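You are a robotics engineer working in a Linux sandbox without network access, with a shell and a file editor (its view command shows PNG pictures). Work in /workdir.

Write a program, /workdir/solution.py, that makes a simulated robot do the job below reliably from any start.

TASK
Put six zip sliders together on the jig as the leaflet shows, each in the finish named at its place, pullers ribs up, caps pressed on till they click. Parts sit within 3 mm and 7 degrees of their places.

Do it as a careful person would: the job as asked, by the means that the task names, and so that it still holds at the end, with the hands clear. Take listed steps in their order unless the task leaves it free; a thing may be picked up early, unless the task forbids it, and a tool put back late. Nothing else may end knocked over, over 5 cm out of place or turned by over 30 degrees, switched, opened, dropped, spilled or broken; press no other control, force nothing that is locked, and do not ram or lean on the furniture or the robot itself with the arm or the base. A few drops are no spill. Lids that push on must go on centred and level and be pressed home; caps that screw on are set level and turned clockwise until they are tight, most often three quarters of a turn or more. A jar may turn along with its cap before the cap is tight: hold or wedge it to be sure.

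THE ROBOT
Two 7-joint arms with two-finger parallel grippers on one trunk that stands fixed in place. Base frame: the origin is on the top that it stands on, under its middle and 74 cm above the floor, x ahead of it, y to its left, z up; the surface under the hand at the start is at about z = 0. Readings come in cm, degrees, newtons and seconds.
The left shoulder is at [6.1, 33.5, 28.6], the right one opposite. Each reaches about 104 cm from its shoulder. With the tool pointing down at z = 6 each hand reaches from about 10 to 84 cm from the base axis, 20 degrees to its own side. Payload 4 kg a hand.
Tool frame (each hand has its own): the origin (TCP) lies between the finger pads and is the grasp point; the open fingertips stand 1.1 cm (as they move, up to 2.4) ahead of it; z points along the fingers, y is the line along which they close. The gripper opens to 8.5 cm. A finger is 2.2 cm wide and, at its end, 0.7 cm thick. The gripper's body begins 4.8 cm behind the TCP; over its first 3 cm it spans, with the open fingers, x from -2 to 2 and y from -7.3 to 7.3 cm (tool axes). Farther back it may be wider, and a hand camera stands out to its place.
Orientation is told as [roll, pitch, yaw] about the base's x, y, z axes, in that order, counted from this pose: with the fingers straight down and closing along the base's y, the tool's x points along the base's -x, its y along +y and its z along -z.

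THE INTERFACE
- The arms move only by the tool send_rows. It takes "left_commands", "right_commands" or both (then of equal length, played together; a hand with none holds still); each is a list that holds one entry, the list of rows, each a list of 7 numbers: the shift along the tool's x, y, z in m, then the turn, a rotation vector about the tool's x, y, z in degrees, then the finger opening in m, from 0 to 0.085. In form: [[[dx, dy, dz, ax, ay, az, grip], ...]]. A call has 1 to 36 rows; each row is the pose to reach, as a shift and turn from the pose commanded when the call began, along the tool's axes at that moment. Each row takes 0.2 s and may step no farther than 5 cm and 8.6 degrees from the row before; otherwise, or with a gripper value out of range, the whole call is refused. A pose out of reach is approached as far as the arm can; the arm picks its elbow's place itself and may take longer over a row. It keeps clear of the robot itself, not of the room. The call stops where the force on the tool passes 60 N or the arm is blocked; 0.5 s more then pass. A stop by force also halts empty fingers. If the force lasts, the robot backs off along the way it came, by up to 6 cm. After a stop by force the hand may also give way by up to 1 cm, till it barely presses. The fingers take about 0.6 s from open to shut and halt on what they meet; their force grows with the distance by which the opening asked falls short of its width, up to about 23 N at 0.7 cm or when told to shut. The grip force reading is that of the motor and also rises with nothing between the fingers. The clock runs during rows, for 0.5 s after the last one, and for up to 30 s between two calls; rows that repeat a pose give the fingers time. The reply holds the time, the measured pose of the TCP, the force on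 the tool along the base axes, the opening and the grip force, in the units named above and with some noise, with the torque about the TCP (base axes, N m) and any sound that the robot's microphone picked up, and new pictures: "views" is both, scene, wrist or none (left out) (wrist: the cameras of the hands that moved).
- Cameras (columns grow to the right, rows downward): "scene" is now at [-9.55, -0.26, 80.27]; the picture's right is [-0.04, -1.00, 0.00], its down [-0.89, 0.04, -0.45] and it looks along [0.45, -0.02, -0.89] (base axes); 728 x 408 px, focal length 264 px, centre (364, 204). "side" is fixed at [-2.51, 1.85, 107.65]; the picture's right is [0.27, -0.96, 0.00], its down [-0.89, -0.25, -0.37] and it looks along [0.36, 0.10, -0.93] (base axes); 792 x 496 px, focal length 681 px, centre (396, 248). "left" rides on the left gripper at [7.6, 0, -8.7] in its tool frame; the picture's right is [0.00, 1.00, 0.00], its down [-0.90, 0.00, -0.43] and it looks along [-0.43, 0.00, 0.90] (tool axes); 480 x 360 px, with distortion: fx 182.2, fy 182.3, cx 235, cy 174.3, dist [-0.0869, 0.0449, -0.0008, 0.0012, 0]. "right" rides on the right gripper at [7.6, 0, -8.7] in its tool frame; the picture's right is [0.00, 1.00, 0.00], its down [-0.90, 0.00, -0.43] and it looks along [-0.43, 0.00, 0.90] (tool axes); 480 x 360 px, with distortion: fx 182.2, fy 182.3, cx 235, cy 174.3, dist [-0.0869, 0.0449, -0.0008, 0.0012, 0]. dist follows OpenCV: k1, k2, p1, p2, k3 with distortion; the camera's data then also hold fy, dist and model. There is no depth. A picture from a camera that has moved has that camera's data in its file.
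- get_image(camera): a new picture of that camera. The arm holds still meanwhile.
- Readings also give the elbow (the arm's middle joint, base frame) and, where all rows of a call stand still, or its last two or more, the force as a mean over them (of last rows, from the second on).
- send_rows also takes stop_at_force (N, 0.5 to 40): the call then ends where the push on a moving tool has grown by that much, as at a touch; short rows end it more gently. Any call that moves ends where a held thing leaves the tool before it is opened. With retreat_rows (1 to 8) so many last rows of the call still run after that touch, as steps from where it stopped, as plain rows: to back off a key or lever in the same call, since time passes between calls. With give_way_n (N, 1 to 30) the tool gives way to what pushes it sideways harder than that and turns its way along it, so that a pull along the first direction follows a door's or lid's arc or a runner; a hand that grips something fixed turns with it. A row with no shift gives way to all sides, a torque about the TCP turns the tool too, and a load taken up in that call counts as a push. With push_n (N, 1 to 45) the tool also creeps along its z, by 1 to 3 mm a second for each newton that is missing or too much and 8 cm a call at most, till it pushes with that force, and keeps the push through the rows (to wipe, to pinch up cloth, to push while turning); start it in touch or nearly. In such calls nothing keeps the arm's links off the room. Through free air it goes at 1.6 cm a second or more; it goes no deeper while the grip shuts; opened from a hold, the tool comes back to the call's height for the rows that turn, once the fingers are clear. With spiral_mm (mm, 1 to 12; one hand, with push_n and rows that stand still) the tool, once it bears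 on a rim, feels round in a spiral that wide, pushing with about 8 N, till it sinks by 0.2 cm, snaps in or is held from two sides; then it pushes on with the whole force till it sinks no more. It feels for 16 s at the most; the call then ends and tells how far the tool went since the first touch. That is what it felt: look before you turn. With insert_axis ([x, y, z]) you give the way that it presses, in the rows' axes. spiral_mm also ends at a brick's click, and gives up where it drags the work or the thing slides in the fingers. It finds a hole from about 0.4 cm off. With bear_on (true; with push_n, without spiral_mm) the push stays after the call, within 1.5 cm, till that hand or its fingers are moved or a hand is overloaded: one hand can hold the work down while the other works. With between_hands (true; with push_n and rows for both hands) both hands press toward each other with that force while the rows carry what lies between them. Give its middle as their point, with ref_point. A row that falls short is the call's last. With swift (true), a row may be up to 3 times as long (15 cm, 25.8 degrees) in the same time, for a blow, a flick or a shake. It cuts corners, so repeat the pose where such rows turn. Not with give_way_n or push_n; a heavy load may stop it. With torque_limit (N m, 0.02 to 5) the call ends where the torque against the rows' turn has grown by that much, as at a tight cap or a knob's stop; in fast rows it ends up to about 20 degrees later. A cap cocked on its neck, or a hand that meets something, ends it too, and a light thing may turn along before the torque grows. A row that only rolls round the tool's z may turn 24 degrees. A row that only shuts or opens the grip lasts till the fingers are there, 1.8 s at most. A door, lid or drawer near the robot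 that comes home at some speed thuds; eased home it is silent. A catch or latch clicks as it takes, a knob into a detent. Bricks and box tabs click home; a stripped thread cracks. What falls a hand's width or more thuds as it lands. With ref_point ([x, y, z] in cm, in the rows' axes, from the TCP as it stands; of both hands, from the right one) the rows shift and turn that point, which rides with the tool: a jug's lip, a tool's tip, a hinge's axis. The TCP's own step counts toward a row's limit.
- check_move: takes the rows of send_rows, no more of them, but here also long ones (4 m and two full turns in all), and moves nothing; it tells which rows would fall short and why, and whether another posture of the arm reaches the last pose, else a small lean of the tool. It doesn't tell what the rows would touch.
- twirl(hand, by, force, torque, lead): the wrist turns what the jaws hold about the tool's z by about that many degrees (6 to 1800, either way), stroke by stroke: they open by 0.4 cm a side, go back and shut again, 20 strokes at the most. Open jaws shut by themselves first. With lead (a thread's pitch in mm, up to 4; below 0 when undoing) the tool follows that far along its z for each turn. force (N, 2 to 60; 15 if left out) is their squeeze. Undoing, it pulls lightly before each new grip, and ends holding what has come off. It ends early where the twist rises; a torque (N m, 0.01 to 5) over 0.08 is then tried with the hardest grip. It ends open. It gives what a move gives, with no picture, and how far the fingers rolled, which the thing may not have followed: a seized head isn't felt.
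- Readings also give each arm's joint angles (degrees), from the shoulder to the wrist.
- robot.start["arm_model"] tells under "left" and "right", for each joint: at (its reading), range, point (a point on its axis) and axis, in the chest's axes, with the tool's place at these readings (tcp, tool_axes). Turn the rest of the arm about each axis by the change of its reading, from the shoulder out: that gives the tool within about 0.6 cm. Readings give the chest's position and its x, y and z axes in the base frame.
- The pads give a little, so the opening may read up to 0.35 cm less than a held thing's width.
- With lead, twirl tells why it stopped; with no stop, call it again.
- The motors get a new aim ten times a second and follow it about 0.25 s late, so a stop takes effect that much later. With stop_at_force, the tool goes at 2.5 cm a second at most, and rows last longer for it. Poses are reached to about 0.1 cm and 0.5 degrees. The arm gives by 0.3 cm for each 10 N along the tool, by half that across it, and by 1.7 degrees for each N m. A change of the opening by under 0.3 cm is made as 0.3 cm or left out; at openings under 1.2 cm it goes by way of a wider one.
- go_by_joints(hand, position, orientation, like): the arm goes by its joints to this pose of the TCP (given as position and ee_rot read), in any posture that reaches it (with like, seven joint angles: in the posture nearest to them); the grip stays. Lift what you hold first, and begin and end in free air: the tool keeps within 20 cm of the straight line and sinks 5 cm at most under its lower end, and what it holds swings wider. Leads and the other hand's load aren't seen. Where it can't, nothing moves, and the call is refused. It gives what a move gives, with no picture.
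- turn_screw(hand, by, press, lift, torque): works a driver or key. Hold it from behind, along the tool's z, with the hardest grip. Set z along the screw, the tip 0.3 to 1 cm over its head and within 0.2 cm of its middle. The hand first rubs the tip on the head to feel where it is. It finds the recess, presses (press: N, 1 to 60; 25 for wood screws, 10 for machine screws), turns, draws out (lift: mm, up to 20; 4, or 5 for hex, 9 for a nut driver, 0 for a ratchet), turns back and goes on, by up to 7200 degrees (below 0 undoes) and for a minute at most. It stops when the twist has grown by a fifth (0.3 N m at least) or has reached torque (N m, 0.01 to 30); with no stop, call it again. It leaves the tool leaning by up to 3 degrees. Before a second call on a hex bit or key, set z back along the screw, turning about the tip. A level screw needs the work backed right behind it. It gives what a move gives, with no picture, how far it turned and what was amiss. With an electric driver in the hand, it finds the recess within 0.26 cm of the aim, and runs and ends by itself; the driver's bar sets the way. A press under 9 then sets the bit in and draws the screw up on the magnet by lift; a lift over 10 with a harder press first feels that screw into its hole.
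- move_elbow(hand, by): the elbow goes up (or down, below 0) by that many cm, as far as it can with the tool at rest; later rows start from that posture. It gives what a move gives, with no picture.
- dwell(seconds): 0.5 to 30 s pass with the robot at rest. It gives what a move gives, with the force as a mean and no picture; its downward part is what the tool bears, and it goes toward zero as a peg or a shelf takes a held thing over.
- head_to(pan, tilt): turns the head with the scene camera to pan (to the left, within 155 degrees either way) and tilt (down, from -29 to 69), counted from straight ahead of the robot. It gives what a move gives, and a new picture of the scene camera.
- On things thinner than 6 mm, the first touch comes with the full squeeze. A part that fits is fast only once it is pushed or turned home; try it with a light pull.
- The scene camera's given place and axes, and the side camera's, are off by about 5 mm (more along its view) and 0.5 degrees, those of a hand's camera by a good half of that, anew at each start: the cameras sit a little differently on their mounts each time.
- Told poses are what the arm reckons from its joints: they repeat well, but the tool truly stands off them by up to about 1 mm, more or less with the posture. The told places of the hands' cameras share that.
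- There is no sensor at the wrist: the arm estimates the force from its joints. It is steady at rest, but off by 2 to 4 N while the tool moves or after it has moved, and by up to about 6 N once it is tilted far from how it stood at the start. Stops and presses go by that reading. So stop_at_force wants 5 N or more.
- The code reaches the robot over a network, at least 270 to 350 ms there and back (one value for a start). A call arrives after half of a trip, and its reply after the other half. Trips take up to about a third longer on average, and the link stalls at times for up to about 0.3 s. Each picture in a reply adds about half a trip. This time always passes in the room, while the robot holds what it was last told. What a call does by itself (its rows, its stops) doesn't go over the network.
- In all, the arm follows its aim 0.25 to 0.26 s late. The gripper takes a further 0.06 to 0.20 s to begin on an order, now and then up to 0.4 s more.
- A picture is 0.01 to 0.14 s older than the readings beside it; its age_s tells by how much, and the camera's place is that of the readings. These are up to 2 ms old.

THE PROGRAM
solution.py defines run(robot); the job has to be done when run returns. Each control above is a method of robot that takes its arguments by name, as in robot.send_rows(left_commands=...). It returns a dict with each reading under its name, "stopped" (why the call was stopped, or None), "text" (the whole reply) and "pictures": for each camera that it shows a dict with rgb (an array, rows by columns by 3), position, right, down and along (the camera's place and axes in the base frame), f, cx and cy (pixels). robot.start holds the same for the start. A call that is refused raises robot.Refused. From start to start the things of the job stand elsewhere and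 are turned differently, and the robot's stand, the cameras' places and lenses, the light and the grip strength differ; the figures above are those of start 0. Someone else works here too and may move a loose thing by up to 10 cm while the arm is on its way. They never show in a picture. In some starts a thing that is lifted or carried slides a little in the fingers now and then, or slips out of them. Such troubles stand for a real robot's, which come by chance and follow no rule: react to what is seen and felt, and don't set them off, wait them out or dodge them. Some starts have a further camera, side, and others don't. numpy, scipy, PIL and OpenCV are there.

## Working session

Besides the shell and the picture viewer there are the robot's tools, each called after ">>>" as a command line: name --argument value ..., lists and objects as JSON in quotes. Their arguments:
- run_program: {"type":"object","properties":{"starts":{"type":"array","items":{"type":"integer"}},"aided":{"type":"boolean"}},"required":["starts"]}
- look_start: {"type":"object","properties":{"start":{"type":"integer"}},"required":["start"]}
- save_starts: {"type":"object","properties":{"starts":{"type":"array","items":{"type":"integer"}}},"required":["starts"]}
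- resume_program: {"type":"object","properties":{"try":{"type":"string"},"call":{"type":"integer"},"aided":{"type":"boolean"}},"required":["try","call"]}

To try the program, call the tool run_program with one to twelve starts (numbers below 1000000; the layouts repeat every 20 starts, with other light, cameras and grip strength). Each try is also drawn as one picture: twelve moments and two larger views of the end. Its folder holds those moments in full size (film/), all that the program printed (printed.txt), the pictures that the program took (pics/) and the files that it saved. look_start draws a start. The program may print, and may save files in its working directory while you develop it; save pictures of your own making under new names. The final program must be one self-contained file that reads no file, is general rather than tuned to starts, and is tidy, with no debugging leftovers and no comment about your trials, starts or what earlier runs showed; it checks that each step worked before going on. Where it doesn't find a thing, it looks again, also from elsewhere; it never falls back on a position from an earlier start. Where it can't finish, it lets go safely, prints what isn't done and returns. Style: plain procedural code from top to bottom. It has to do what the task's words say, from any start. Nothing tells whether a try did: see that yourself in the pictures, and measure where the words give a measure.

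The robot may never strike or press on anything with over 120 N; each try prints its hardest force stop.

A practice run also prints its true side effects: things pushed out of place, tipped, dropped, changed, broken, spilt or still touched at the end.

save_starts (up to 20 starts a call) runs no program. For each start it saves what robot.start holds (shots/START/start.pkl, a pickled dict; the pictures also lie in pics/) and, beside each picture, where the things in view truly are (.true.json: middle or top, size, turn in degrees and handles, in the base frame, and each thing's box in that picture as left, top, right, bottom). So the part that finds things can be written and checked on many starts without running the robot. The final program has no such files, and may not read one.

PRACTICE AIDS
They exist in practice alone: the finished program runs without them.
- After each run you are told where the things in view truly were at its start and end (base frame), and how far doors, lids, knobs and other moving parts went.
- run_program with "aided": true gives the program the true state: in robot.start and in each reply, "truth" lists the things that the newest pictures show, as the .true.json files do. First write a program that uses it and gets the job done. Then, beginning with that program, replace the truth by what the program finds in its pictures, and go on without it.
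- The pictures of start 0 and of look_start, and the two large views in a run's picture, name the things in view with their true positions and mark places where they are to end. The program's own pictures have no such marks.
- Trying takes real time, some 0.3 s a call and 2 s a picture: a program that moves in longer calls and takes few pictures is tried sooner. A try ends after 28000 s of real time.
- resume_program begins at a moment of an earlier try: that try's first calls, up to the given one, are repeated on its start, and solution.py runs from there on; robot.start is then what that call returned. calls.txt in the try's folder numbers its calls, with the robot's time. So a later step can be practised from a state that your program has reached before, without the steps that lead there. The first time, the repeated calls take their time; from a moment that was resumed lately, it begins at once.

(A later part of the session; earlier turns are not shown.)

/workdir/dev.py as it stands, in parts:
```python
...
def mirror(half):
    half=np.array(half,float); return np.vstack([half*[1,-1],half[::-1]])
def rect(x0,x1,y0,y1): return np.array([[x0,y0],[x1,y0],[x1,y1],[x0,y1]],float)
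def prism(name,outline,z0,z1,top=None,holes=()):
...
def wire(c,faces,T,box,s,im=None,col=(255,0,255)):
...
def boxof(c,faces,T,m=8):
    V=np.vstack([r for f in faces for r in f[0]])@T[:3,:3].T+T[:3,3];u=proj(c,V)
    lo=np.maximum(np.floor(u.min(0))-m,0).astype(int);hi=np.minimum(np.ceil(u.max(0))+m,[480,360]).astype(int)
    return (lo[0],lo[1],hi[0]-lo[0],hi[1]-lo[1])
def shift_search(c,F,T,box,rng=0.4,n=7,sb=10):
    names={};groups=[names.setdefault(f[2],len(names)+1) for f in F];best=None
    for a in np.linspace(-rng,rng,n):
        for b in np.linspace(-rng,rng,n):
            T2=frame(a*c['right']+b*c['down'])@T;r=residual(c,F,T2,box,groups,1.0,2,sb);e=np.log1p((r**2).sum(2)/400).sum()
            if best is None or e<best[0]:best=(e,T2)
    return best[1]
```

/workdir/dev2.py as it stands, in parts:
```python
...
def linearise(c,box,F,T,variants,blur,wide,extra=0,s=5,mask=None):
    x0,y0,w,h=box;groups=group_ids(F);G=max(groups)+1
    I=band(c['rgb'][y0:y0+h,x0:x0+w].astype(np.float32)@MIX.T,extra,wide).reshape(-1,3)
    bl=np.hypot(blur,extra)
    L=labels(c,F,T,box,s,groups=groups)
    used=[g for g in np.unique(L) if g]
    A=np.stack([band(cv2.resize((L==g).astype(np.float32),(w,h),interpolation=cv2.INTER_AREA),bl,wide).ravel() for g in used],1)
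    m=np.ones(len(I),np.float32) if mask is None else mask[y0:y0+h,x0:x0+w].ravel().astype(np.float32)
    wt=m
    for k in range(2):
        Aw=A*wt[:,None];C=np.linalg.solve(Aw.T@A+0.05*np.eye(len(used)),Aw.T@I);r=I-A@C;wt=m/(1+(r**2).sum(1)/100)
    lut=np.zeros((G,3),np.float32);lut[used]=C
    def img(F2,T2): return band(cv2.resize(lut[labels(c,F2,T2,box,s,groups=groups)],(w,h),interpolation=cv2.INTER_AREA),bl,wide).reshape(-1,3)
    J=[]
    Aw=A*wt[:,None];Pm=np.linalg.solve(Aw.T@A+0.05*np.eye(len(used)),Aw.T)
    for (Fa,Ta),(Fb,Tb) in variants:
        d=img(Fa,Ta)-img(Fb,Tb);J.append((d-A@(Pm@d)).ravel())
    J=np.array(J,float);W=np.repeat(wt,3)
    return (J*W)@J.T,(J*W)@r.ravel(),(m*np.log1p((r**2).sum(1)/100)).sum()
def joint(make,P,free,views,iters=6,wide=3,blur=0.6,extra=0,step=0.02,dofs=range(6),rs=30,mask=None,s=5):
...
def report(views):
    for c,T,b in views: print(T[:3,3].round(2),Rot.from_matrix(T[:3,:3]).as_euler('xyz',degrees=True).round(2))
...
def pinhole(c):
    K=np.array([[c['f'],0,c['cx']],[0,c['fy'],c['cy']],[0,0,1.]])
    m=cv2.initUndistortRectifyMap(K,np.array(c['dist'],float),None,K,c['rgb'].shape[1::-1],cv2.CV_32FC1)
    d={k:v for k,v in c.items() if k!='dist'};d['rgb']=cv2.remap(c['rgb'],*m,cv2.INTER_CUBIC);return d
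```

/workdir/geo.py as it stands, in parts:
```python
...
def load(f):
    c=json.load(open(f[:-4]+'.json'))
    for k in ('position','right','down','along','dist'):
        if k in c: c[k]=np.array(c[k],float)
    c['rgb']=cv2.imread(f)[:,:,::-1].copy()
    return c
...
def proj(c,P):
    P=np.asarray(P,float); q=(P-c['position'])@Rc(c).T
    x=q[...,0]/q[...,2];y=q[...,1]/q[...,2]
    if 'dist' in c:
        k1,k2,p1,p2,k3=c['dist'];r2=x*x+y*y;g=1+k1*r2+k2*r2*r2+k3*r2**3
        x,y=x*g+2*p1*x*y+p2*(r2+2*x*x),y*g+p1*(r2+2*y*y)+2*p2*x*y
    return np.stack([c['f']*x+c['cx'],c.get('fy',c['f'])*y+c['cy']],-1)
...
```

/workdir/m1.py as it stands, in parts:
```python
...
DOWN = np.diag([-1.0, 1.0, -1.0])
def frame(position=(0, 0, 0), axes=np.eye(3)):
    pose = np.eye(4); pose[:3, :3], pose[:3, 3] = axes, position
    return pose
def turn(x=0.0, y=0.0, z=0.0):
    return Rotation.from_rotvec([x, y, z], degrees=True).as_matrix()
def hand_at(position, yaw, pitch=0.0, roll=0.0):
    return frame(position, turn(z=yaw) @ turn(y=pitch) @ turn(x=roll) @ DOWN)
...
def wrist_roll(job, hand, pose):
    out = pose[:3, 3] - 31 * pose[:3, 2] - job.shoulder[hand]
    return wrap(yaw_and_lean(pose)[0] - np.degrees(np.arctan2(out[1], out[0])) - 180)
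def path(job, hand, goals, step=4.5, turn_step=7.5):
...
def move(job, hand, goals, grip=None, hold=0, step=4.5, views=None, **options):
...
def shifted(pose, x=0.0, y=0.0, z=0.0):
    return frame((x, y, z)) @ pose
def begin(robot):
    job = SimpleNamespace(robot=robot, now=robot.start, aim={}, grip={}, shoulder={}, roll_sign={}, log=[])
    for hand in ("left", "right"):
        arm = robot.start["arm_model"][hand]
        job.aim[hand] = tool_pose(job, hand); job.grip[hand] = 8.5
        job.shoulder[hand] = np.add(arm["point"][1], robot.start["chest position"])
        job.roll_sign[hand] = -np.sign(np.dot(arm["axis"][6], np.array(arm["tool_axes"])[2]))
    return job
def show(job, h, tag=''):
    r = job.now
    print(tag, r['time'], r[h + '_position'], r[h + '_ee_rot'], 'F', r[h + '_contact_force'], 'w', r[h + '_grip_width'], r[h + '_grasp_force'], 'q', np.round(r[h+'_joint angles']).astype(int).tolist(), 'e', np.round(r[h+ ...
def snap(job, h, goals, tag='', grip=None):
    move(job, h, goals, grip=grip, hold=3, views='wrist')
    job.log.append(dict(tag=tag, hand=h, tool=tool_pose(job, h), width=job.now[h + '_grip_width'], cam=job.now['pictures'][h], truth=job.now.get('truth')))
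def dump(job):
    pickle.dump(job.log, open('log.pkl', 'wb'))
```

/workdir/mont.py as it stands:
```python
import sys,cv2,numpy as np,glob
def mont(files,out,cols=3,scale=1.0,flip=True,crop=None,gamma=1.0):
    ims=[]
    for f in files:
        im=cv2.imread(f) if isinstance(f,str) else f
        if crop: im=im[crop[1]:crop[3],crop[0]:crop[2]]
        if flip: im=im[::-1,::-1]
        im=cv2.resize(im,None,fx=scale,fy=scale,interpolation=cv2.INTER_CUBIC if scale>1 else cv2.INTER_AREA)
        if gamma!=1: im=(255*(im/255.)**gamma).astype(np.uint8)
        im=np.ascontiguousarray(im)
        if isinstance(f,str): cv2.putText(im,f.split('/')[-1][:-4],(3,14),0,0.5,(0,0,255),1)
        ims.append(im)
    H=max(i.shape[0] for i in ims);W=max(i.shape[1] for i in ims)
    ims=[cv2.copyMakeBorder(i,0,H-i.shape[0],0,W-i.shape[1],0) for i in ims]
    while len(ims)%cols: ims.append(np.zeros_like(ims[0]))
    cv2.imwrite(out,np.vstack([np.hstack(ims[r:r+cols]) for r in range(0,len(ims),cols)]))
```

```bash
cd /workdir; python3 -c "
from cal_jig import *
np.set_printoptions(linewidth=220,precision=2,suppress=True)
L=pickle.load(open('runs/006_start6/log.pkl','rb'))
V=[l for l in L if l['tag']=='jig']
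for i in (5,18,4,0):
  for c in (pinhole(V[i]['cam']),):
    g=c['rgb'].astype(float);d=g[...,0]-g[...,2]
    y0=int(proj(c,[37.3,-6.5,1.9])[1]); y0=int(np.argmin(np.diff(d[y0-12:y0+12,200:270].mean(1))))+y0-12
    a=d[y0-3:y0+5,110:370];a=a.reshape(8,-1,10).mean(2);lo=a[:1].mean(0);hi=a[-1:].mean(0)
    e=y0+4.5-((a-lo)/(hi-lo)).sum(0)
    print(y0,e-e.mean())
mont([V[5]['cam']['rgb'][55:135,170:300,::-1]],'v/a.png',cols=1,flip=False,scale=1)
im=cv2.imread('v/a.png');cv2.imwrite('v/a.png',cv2.resize(im,None,fx=9,fy=9,interpolation=cv2.INTER_NEAREST))
"
```

```text
71 [ 0.42  0.48  0.59  0.58  0.56  0.58  0.22  0.08  0.22  0.23  0.26  0.03 -0.06 -0.08 -0.18 -0.31 -0.32 -0.33 -0.3  -0.26 -0.32 -0.32 -0.34 -0.43 -0.52 -0.51]
68 [-0.31 -0.2  -0.06 -0.07  0.18  0.04 -0.09 -0.03  0.03  0.03 -0.01 -0.07 -0.04  0.01 -0.01 -0.02  0.04  0.16  0.34  0.22  0.11  0.17 -0.04 -0.04 -0.13 -0.22]
147 [ 0.4   0.29  0.29  0.48  0.38  0.41  0.17 -0.22 -0.43 -0.22  0.06  0.26  0.21  0.16  0.   -0.28 -0.27 -0.05  0.12  0.14  0.12 -0.08 -0.46 -0.75 -0.6  -0.14]
130 [ 0.33  0.42  0.38  0.3   0.19  0.32  0.45  0.35  0.23  0.    0.11  0.2   0.24  0.24 -0.08 -0.11 -0.    0.03 -0.04 -0.33 -0.49 -0.34 -0.26 -0.41 -0.64 -1.09]
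```

View /workdir/v/a.png

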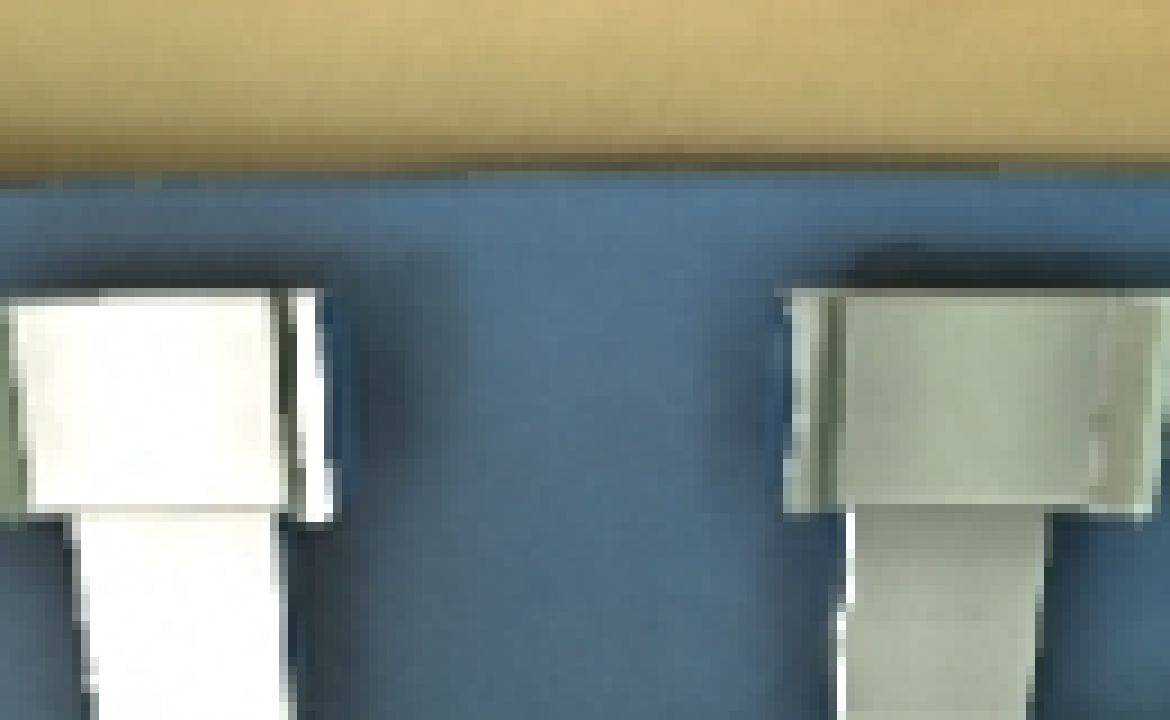

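```bash
cd /workdir; export OMP_NUM_THREADS=1 OPENBLAS_NUM_THREADS=1
sed -i 's|wt=m/(1+(r\*\*2).sum(1)/100)|wt=m/(1+(r**2).sum(1)/600)|' dev2.py
cat > cal_post.py <<'EOF'
from dev2 import *
from mont import mont
import pickle,sys
def make(P):
    y=0;n='';F=[]
    F+=prism('t'+n,rect(P['tip'],0,y-P['tw'],y+P['tw']),P['t0'],P['t1'])
    F+=prism('s'+n,rect(0,P['r0'],y-P['sw'],y+P['sw']),P['t0'],P['t1'])+prism('s'+n,rect(0,P['r0'],y-P['sw'],y+P['sw']),0,P['t0'])
    r=rect(P['r0'],P['r1'],y-P['rw'],y+P['rw'])
    F+=prism('r'+n,r,0,P['t0'])+prism('r'+n,r,P['t0'],P['t1'])+prism('r'+n,r,P['t1'],P['rh'])
    for s in(1,-1):
        F+=prism('w'+str(s),rect(P['r0'],P['r1'],*sorted((y+s*P['wi'],y+s*P['rw']))),P['rh'],P['wh'])
    return F
P=dict(tip=-2.25,tw=.6,sw=.74,t0=.35,t1=.8,r0=2.3,r1=3.8,rw=1.22,rh=1.1,wi=1.0,wh=1.5)
views=[]
f=sorted(glob.glob('runs/004_start9/pics/*left.png'))[1:]
for a,y in zip(f[:4],(12.5,-15.5,-15.5,-15.5)): views.append([pinhole(load(a)),frame([28.0,y,1.9])])
for a,y in (('066',-10.5),('061',-10.5),('061',-4.9),('051',6.3),('051',11.9)): views.append([pinhole(load(f'runs/003_start16/pics/{a}_right.png')),frame([33.0,y,1.9])])
L=pickle.load(open('runs/006_start6/log.pkl','rb'));V=[l for l in L if l['tag']=='jig']
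for i,z in ((5,1.55),(9,1.55),(10,1.55),(11,1.55),(18,2.25),(22,2.25),(23,2.25)): views.append([pinhole(V[i]['cam']),frame([33.0,-3.7,z])])
for v in views:
    box=boxof(v[0],make(P),v[1],18);v[1]=shift_search(v[0],make(P),v[1],box,0.45,7);v.append(box)
joint(make,P,[],views,6,wide=6,extra=1.5,step=0.05,dofs=(0,1,2),s=3)
for v in views:v[2]=boxof(v[0],make(P),v[1],8)
free=[k for k in P if k!='tip']
joint(make,P,free,views,5,wide=4,extra=1.0,step=0.04,dofs=(0,1,2,5),rs=15,s=3)
joint(make,P,free,views,5,wide=2.5,step=0.02,dofs=(0,1,2,5),rs=15,s=4)
report(views)
mont([wire(c,make(P),T,b,4 if b[2]<170 else 3) for c,T,b in [views[i] for i in (0,1,2,4,5,7)]],'v/a.png',cols=3)
EOF
cat > cal_pul.py <<'EOF'
from dev2 import *
from mont import mont
import pickle,sys
def make(P):
    o=mirror([(-3,P['w0']),(2.3,P['w1']),(2.75,P['w2']),(3.0,P['w3'])])
    return prism('p',o,0,P['h'],holes=[rect(P['a0'],P['a1'],-P['aw'],P['aw']),rect(P['b0'],P['b1'],-P['bw'],P['bw'])])+[]
P=dict(w0=.85,w1=.85,w2=.7,w3=.35,h=.3,a0=-2.7,a1=-1.6,aw=.58,b0=2.3,b1=2.6,bw=.35)
views=[]
f=sorted(glob.glob('runs/004_start9/pics/*left.png'))[1:]
for a,y,yaw in zip(f[4:7],(-14.6,-4.1,-4.1),(-2,-1,-1)): views.append([pinhole(load(a)),frame([39.5,y,1.8],turn([0,0,yaw]))])
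views.append([pinhole(load(f[6])),frame([39.5,-9.15,1.8],turn([0,0,3]))])
for v in views:
    box=boxof(v[0],make(P),v[1],18);v[1]=shift_search(v[0],make(P),v[1],box,0.45,7);v.append(box)
joint(make,P,[],views,6,wide=6,extra=1.5,step=0.05,dofs=(0,1,2),s=3)
for v in views:v[2]=boxof(v[0],make(P),v[1],8)
free=list(P)
joint(make,P,free,views,5,wide=4,extra=1.0,step=0.04,dofs=(0,1,2,5),rs=15,s=3)
joint(make,P,free,views,5,wide=2.5,step=0.02,dofs=(0,1,2,5),rs=15,s=4)
report(views)
def rails(T):
    F=[]
    for x in(-1.35,2.0): F+=prism('r',rect(x-.25,x+.25,-3,3),-.9,0)
    return F
ims=[]
for c,T,b in views[:3]:
    b=boxof(c,make(P),T,20);im=wire(c,make(P),T,b,4);ims.append(wire(c,rails(T),T,b,4,im,(255,255,0)))
mont(ims,'v/b.png',cols=3)
EOF
(python3 cal_post.py > v/post.txt &  python3 cal_pul.py; wait; cat v/post.txt)
```

```text
cost 30147 {}
cost 15617 {'w0': 0.838, 'w1': 0.858, 'w2': 0.775, 'w3': 0.452, 'h': 0.256, 'a0': -2.741, 'a1': -1.598, 'aw': 0.591, 'b0': 2.35, 'b1': 2.555, 'bw': 0.343}
cost 14457 {'w0': 0.843, 'w1': 0.855, 'w2': 0.793, 'w3': 0.46, 'h': 0.275, 'a0': -2.734, 'a1': -1.6, 'aw': 0.595, 'b0': 2.326, 'b1': 2.558, 'bw': 0.344}
[ 39.52 -14.74   1.51] [ 0.    0.   -1.83]
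[39.51 -4.28  1.52] [ 0.    0.   -0.49]
[39.52 -4.45  1.61] [ 0.    0.   -0.66]
[39.54 -9.58  1.61] [0.   0.   4.05]
cost 89554 {}
cost 42465 {'tw': 0.618, 'sw': 0.767, 't0': 0.349, 't1': 0.743, 'r0': 2.288, 'r1': 3.728, 'rw': 1.251, 'rh': 1.035, 'wi': 1.022, 'wh': 1.573}
cost 42462 {'tw': 0.62, 'sw': 0.768, 't0': 0.475, 't1': 0.772, 'r0': 2.293, 'r1': 3.746, 'rw': 1.246, 'rh': 1.063, 'wi': 1.059, 'wh': 1.609}
[27.73 12.18  1.78] [0.   0.   0.66]
[ 27.73 -15.89   1.73] [0.   0.   0.64]
[ 27.93 -15.72   1.8 ] [0.   0.   0.97]
[ 27.92 -15.61   1.85] [0.   0.   0.51]
[ 32.82 -10.41   1.76] [ 0.    0.   -0.68]
[ 32.72 -10.79   1.86] [ 0.    0.   -0.06]
[32.72 -4.9   1.78] [0.   0.   0.17]
[32.5   6.3   1.89] [ 0.    0.   -0.26]
[32.52 12.21  1.75] [0.   0.   0.07]
[32.62 -3.41  1.02] [0.   0.   0.67]
[32.27 -3.4   1.23] [0.  0.  0.7]
[33.07 -3.46  1.31] [0.   0.   0.06]
[32.63 -4.08  1.16] [0.   0.   2.02]
[32.71 -3.59  1.83] [0.   0.   0.55]
[32.64 -3.61  1.86] [0.   0.   0.73]
[32.88 -3.42  1.86] [ 0.    0.   -0.48]
```

View /workdir/v/a.png

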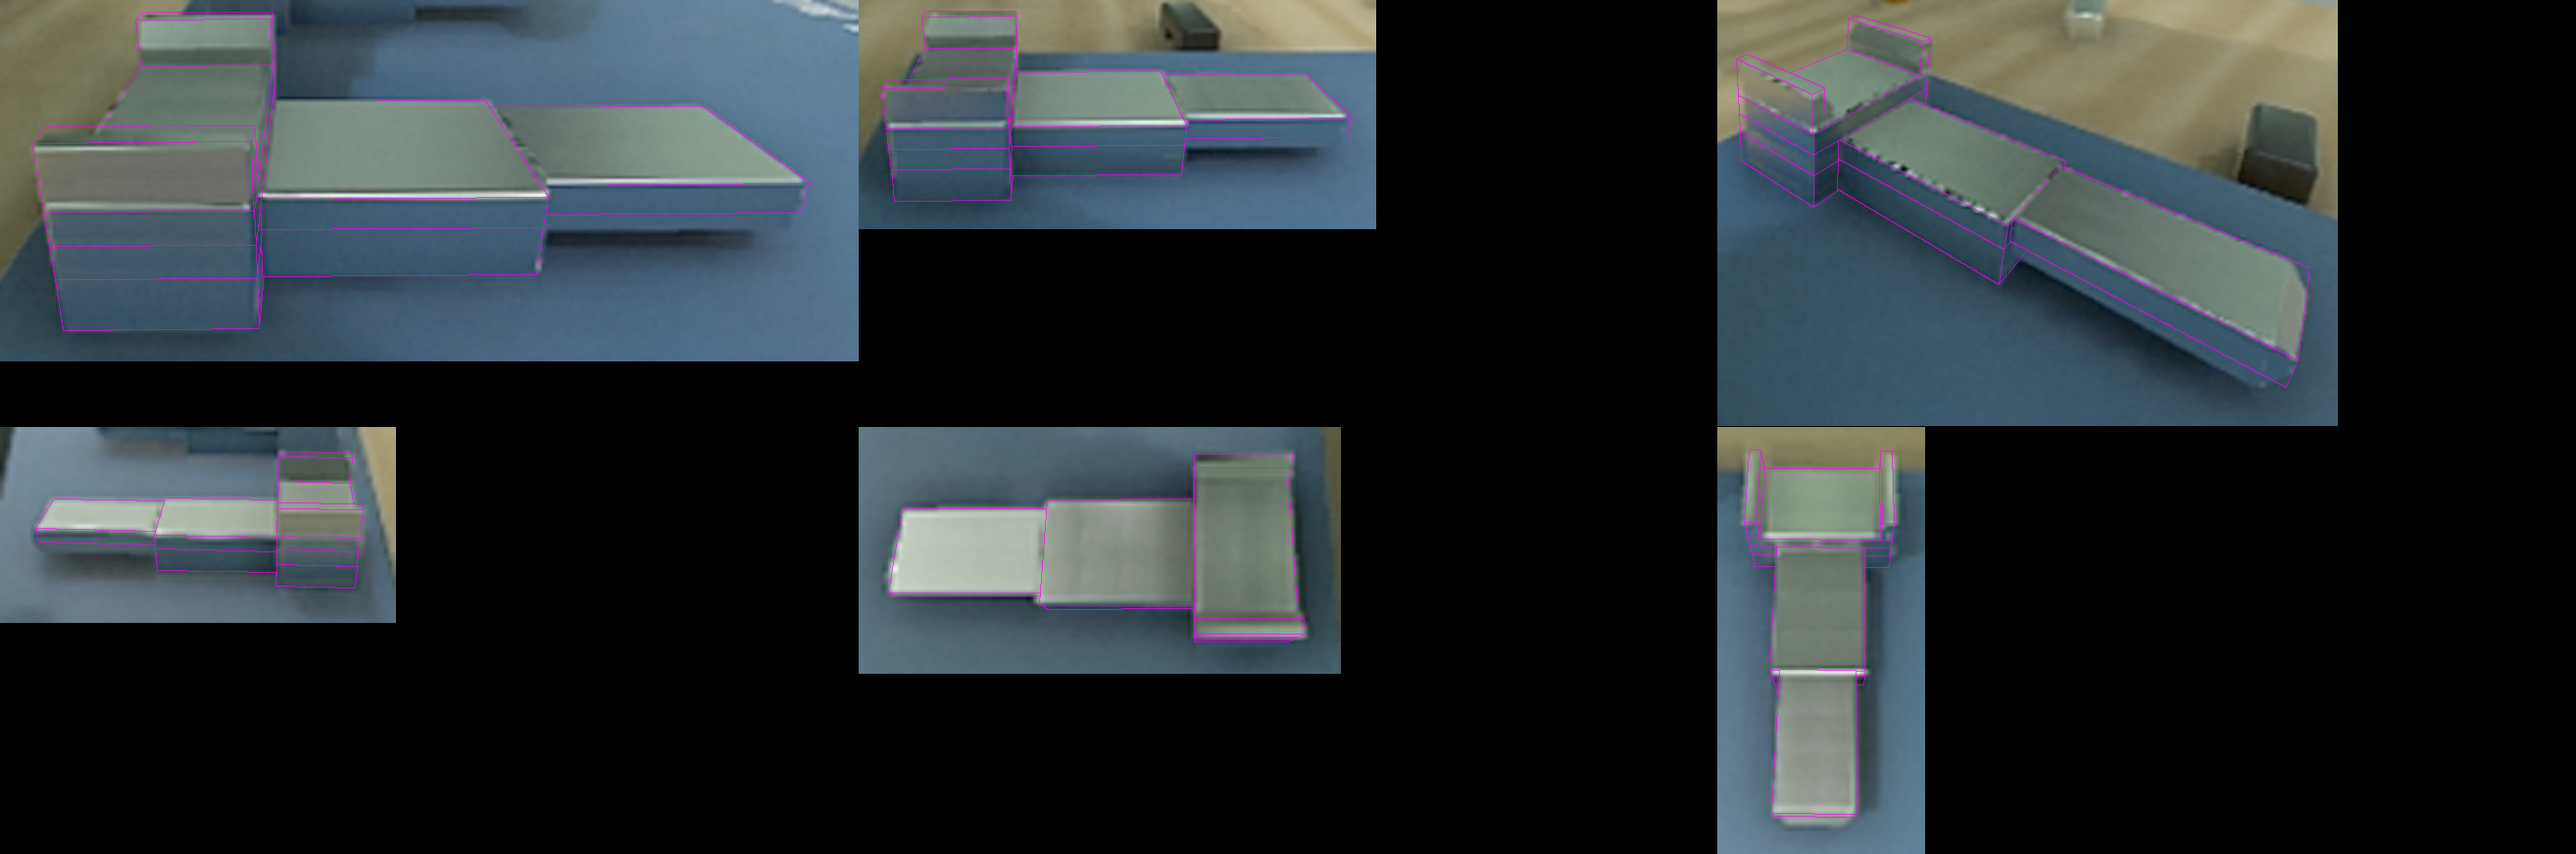

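View /workdir/v/b.png

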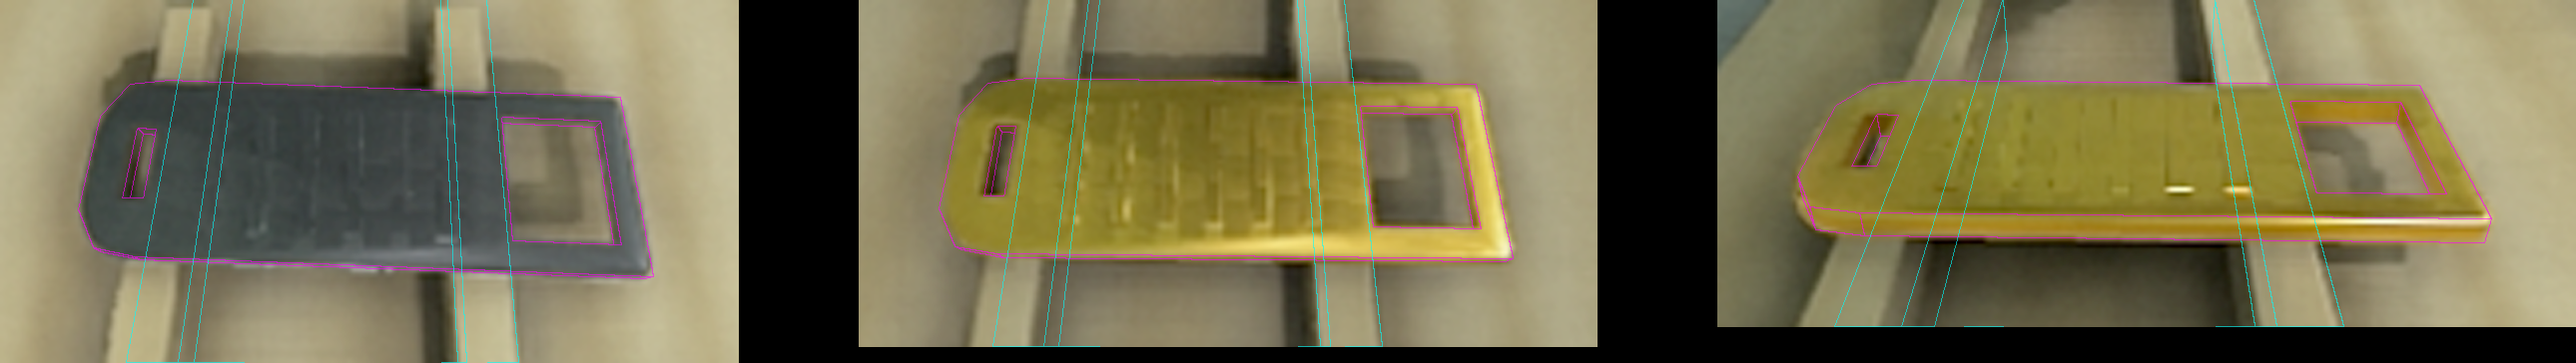

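```bash
cd /workdir; cat > m2.py <<'EOF'
def apply(pose, points):
    return np.asarray(points, float) @ pose[:3, :3].T + pose[:3, 3]
def tip_depth(opening):
    return np.sqrt(5.7 ** 2 - (opening / 2 - 0.63) ** 2) - 3.285
def hand_balls(opening):
    balls = [(0, 0, z, 4.6) for z in (-9.5, -14, -19, -25, -31)] + [(7.6, 0, -9.5, 2.8), (6, 0, -13.5, 2.8)]
    for side in (-1, 1):
        balls += [(0, side * (opening / 2 + 1.2), -2.0, 1.6), (0, side * (opening / 4 + 3.4), -5.5, 2.1), (4, 2 * side, -17.5, 4.0)]
    return np.array(balls)
def room_for(job, hand, pose, opening):
    """Least clearance (cm) of the hand at this pose, the arm's reach included."""
    balls = hand_balls(opening)
    centres, radii = apply(pose, balls[:, :3]), balls[:, 3]
    reach = np.linalg.norm(pose[:3, 3] - 31 * pose[:3, 2] - job.shoulder[hand])
    gaps = [reach - 24.5, 71.5 - reach]
    for (x, y, _), radius in [(s, 5.5) for s in job.shoulder.values()] + [((0, 0, 0), 8.0)]:
        gaps.append(np.min(np.hypot(centres[:, 0] - x, centres[:, 1] - y) - radii - radius))
    x, y, z = apply(np.linalg.inv(job.jig), centres).T
    gaps.append(np.min(np.maximum.reduce([0.858 * (19.1 - x) + 0.513 * (z + 1.2), np.abs(y) - 21.5, z - 25.5]) - radii))
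    return min(gaps)
def raised(pose, opening):
    corners = [(x, y, tip_depth(opening)) for x in (-1.1, 1.1) for y in (-opening / 2 - 0.8, opening / 2 + 0.8)]
    return shifted(pose, z=max(0.0, 5.3 - apply(pose, corners)[:, 2].min()))
def route(job, hand, goal, opening):
    first, last = raised(job.aim[hand], opening), raised(goal, opening)
    options = [[]]
    side = np.sign(job.shoulder[hand][1])
    for z in (8.0, 16.0):
        for x, y in ((36, 26), (34, 12), (30, 0), (40, 38), (28, 12)):
            for end in (last, first):
                options.append([frame((x, side * y, z), end[:3, :3])])
    hub = hand_at((36, side * 26, 16), 180)
    options.append([frame(hub[:3, 3], first[:3, :3]), frame(hub[:3, 3], last[:3, :3])])
    need = min(0.8, room_for(job, hand, first, opening), room_for(job, hand, last, opening)) - 0.05
    for via in options:
        goals = [first, *via, last, goal]
        if all(room_for(job, hand, pose, opening) > need for pose in path(job, hand, goals[:-1])):
            return goals
    return goals
def look_poses(job, hand, point, at=(5.0, 0.0, 7.0)):
    out = np.asarray(point) - job.shoulder[hand]
    across = np.cross([0, 0, 1], out); across /= np.linalg.norm(across)
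    ranked = []
    for lean in (0, 10, 20, 30, 40):
        for yaw in range(0, 360, 20):
            axes = turn(*(across * lean)) @ turn(z=yaw) @ DOWN
            pose = raised(frame(point - axes @ at, axes), 8.5)
            roll = abs(wrist_roll(job, hand, pose))
            if roll < 125 and room_for(job, hand, pose, 8.5) > 1.2:
                sight = point - apply(pose, (7.6, 0, -8.7))
                slant = np.degrees(np.arccos(-sight[2] / np.linalg.norm(sight)))
                ranked.append((lean + slant + roll / 10, len(ranked), pose))
    return [pose for *_, pose in sorted(ranked)]
EOF
cat > e6.py <<'EOF'
def run(robot):
    job=begin(robot)
    P=[t['centre'] for t in robot.start['truth'] if 'puller' in t['name']]
    cx=P[0][0]-11.7; cy=max(p[1] for p in P)-13.1
    job.jig=frame([cx,cy,1.9])
    park={'left':hand_at([36,48,28],200),'right':hand_at([36,-48,28],160)}
    for h in park: move(job,h,[shifted(job.aim[h],z=3),park[h]])
    things=[]
    def odd(h,tag):
        t=job.now['text']
        if 'out of reach' in t or 'leant' in t or job.now['stopped'] or job.now[h+'_elbow'][2]<42 or abs(job.now[h+'_elbow'][1])>58: show(job,h,tag)
    for h,sg in (('left',1),('right',-1)):
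        for x,y in ((42,38),(21,38),(21,13),(42,13)):
            snap(job,h,[hand_at([x,sg*y,20],180)],'survey'); odd(h,'survey')
            for t in job.now['truth']:
                if 'slider' in t['name'] and not any(np.linalg.norm(np.subtract(t['centre'],u['centre']))<0.5 for u in things): things.append(t)
        for x,y,z in ((1,6,13),(-2,-6,12),(-3,3,6.5),(3,-3,7)):
            snap(job,h,[hand_at([cx+x,cy+y,z],180+4*np.sign(y))],'jig'); odd(h,'jig')
        move(job,h,[hand_at([36,sg*26,20],180),park[h]])
    for h,sg,kind in (('left',1,'body'),('right',-1,'cap')):
        for t in [t for t in things if kind in t['name']]:
            p=np.array(t['centre'])
            L=look_poses(job,h,p)
            if not L: print('no look',t); continue
            snap(job,h,route(job,h,L[0],8.5),('look',t),grip=8.5); odd(h,'look %s'%p)
            best=[]
            for end in (0,90):
              for yaw in (t['yaw']+90+end,t['yaw']+270+end):
                for pitch in (0,12,-12,24,-24,36,-36):
                    R=hand_at((0,0,0),yaw,pitch)[:3,:3]; G=frame(p-R@[0,0,2.2],R); pre=raised(G@frame([0,0,-3.5]),4)
                    roll=abs(wrist_roll(job,h,G))
                    if roll<140 and min(room_for(job,h,G,4),room_for(job,h,pre,4))>0.8: best.append((abs(pitch)+end/5+roll/50,len(best),pre,pitch,end))
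            if not best: print('no grasp',t); continue
            _,_,pre,pitch,end=min(best)
            snap(job,h,route(job,h,pre,8.5),('pre',t),grip=4.5); odd(h,'pre %s %s %s'%(p,pitch,end))
            for d in ((-6.5,0,0),(0,5,0),(0,-5,0),(3,0,0)):
                Q=shifted(pre,*(pre[:3,:3]@d*[1,1,0]))
                if room_for(job,h,Q,4.5)>0.8:
                    snap(job,h,[Q],('side',t)); odd(h,'side %s'%p); break
        move(job,h,route(job,h,park[h],8.5),8.5); odd(h,'park')
    job.log.append(dict(tag='things',things=things,jig=job.jig,start={k:v for k,v in robot.start.items() if k!='pictures'}))
    print(len(things),'things')
    dump(job)
EOF
cat m1.py m2.py e6.py > solution.py
```

```text
(no output)
```

>>> run_program --starts '[9,1]' --aided true

```text
start 9: the program ran to its end; ended at 186 s after 58 calls; force stops 0; side effects: none; picture: runs/007_start9/film.png
truly, at the start (base frame, cm): gold slider body middle [29.5, 21.1, 1.7], turned -78.0 degrees; gold slider puller middle [39.5, 6.2, 1.9], turned -93.0 degrees; black slider body middle [26.6, 37.3, 0.8], turned 172.0 degrees; black slider puller middle [39.5, -14.6, 1.9], turned -92.0 degrees; silver slider body middle [43.1, 22.2, 1.7], turned -168.0 degrees; silver slider puller middle [39.5, 11.6, 1.9], turned -88.0 degrees; black slider body middle [14.2, 18.1, 1.1], turned 88.0 degrees; black slider puller middle [39.5, 1.2, 1.9], turned -89.0 degrees; silver slider body middle [20.9, 20.3, 1.7], turned -132.0 degrees; silver slider puller middle [39.5, -9.1, 1.9], turned -87.0 degrees; gold slider body middle [30.0, 32.2, 1.5], turned -6.0 degrees; gold slider puller middle [39.5, -4.1, 1.9], turned -91.0 degrees; gold slider cap middle [37.0, -24.1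, 1.3], turned -83.0 degrees; black slider cap middle [14.8, -30.6, 0.5], turned 26.0 degrees; silver slider cap middle [30.9, -26.2, 1.3], turned 15.0 degrees; black slider cap middle [26.0, -21.2, 1.3], turned -176.0 degrees
truly, at the end (base frame, cm): gold slider body middle [29.5, 21.1, 1.7], turned -78.0 degrees; gold slider puller middle [39.5, 6.2, 1.9], turned -93.0 degrees; black slider body middle [26.6, 37.3, 0.8], turned 172.0 degrees; black slider puller middle [39.5, -14.6, 1.9], turned -92.0 degrees; silver slider body middle [43.1, 22.2, 1.7], turned -168.0 degrees; silver slider puller middle [39.5, 11.6, 1.9], turned -88.0 degrees; black slider body middle [14.2, 18.1, 1.1], turned 88.0 degrees; black slider puller middle [39.5, 1.2, 1.9], turned -89.0 degrees; silver slider body middle [20.9, 20.3, 1.7], turned -132.0 degrees; silver slider puller middle [39.5, -9.1, 1.9], turned -87.0 degrees; gold slider body middle [30.0, 32.2, 1.5], turned -6.0 degrees; gold slider puller middle [39.5, -4.1, 1.9], turned -91.0 degrees; gold slider cap middle [37.0, -24.1, 1.3], turned -83.0 degrees; black slider cap middle [14.8, -30.6, 0.5], turned 26.0 degrees; silver slider cap middle [30.9, -26.2, 1.3], turned 15.0 degrees; black slider cap middle [26.0, -21.2, 1.3], turned -176.0 degrees
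side [ 14.8 -30.6   0.5] 156.4 [13.77, -31.08, 7.76] [-0.1, -35.7, -154.0] F [-0.4, 2.0, 0.5] w 4.51 0.1 q [-119, -49, -116, 140, -30, 55, 58] e [20, -4, 56] ["right hand out of reach, approached as far as the arm can: row 2 (row 2: the arm would meet the robot's body; short by 0.8 cm and "]
16 things

start 1: the program ran to its end; ended at 198 s after 62 calls; force stops 0; side effects: none; picture: runs/007_start1/film.png
truly, at the start (base frame, cm): gold slider body middle [18.6, 29.1, 1.7], turned 82.0 degrees; gold slider puller middle [39.5, 6.2, 1.9], turned -93.0 degrees; black slider body middle [29.0, 37.6, 0.8], turned -144.0 degrees; black slider puller middle [39.5, -14.6, 1.9], turned -92.0 degrees; silver slider body middle [22.3, 22.4, 1.7], turned -179.0 degrees; silver slider puller middle [39.5, 11.6, 1.9], turned -88.0 degrees; black slider body middle [38.4, 32.2, 1.5], turned 118.0 degrees; black slider puller middle [39.5, 1.1, 1.9], turned -89.0 degrees; silver slider body middle [26.6, 22.7, 1.7], turned 177.0 degrees; silver slider puller middle [39.5, -9.2, 1.9], turned -87.0 degrees; gold slider body middle [31.8, 28.5, 1.7], turned -105.0 degrees; gold slider puller middle [39.5, -4.1, 1.9], turned -91.0 degrees; gold slider cap middle [37.0, -24.1, 1.3], turned -83.0 degrees; black slider cap middle [15.0, -34.5, 0.4], turned -23.0 degrees; silver slider cap middle [30.1, -32.0, 1.3], turned 73.0 degrees; black slider cap middle [29.5, -24.1, 1.3], turned -79.0 degrees
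truly, at the end (base frame, cm): gold slider body middle [18.6, 29.1, 1.7], turned 82.0 degrees; gold slider puller middle [39.5, 6.2, 1.9], turned -93.0 degrees; black slider body middle [29.0, 37.6, 0.8], turned -144.0 degrees; black slider puller middle [39.5, -14.6, 1.9], turned -92.0 degrees; silver slider body middle [22.3, 22.4, 1.7], turned -179.0 degrees; silver slider puller middle [39.5, 11.6, 1.9], turned -88.0 degrees; black slider body middle [38.4, 32.2, 1.5], turned 118.0 degrees; black slider puller middle [39.5, 1.1, 1.9], turned -89.0 degrees; silver slider body middle [26.6, 22.7, 1.7], turned 177.0 degrees; silver slider puller middle [39.5, -9.2, 1.9], turned -87.0 degrees; gold slider body middle [31.8, 28.5, 1.7], turned -105.0 degrees; gold slider puller middle [39.5, -4.1, 1.9], turned -91.0 degrees; gold slider cap middle [37.0, -24.1, 1.3], turned -83.0 degrees; black slider cap middle [15.0, -34.5, 0.4], turned -23.0 degrees; silver slider cap middle [30.1, -32.0, 1.3], turned 73.0 degrees; black slider cap middle [29.5, -24.1, 1.3], turned -79.0 degrees
16 things
```

```bash
cd /workdir; ls runs; df -h . | tail -1
```

```text
002_start0
003_start16
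004_start9
005_start16
006_start6
007_start1
007_start9
/dev/vda        252G  1.6G   80G   2% /
```

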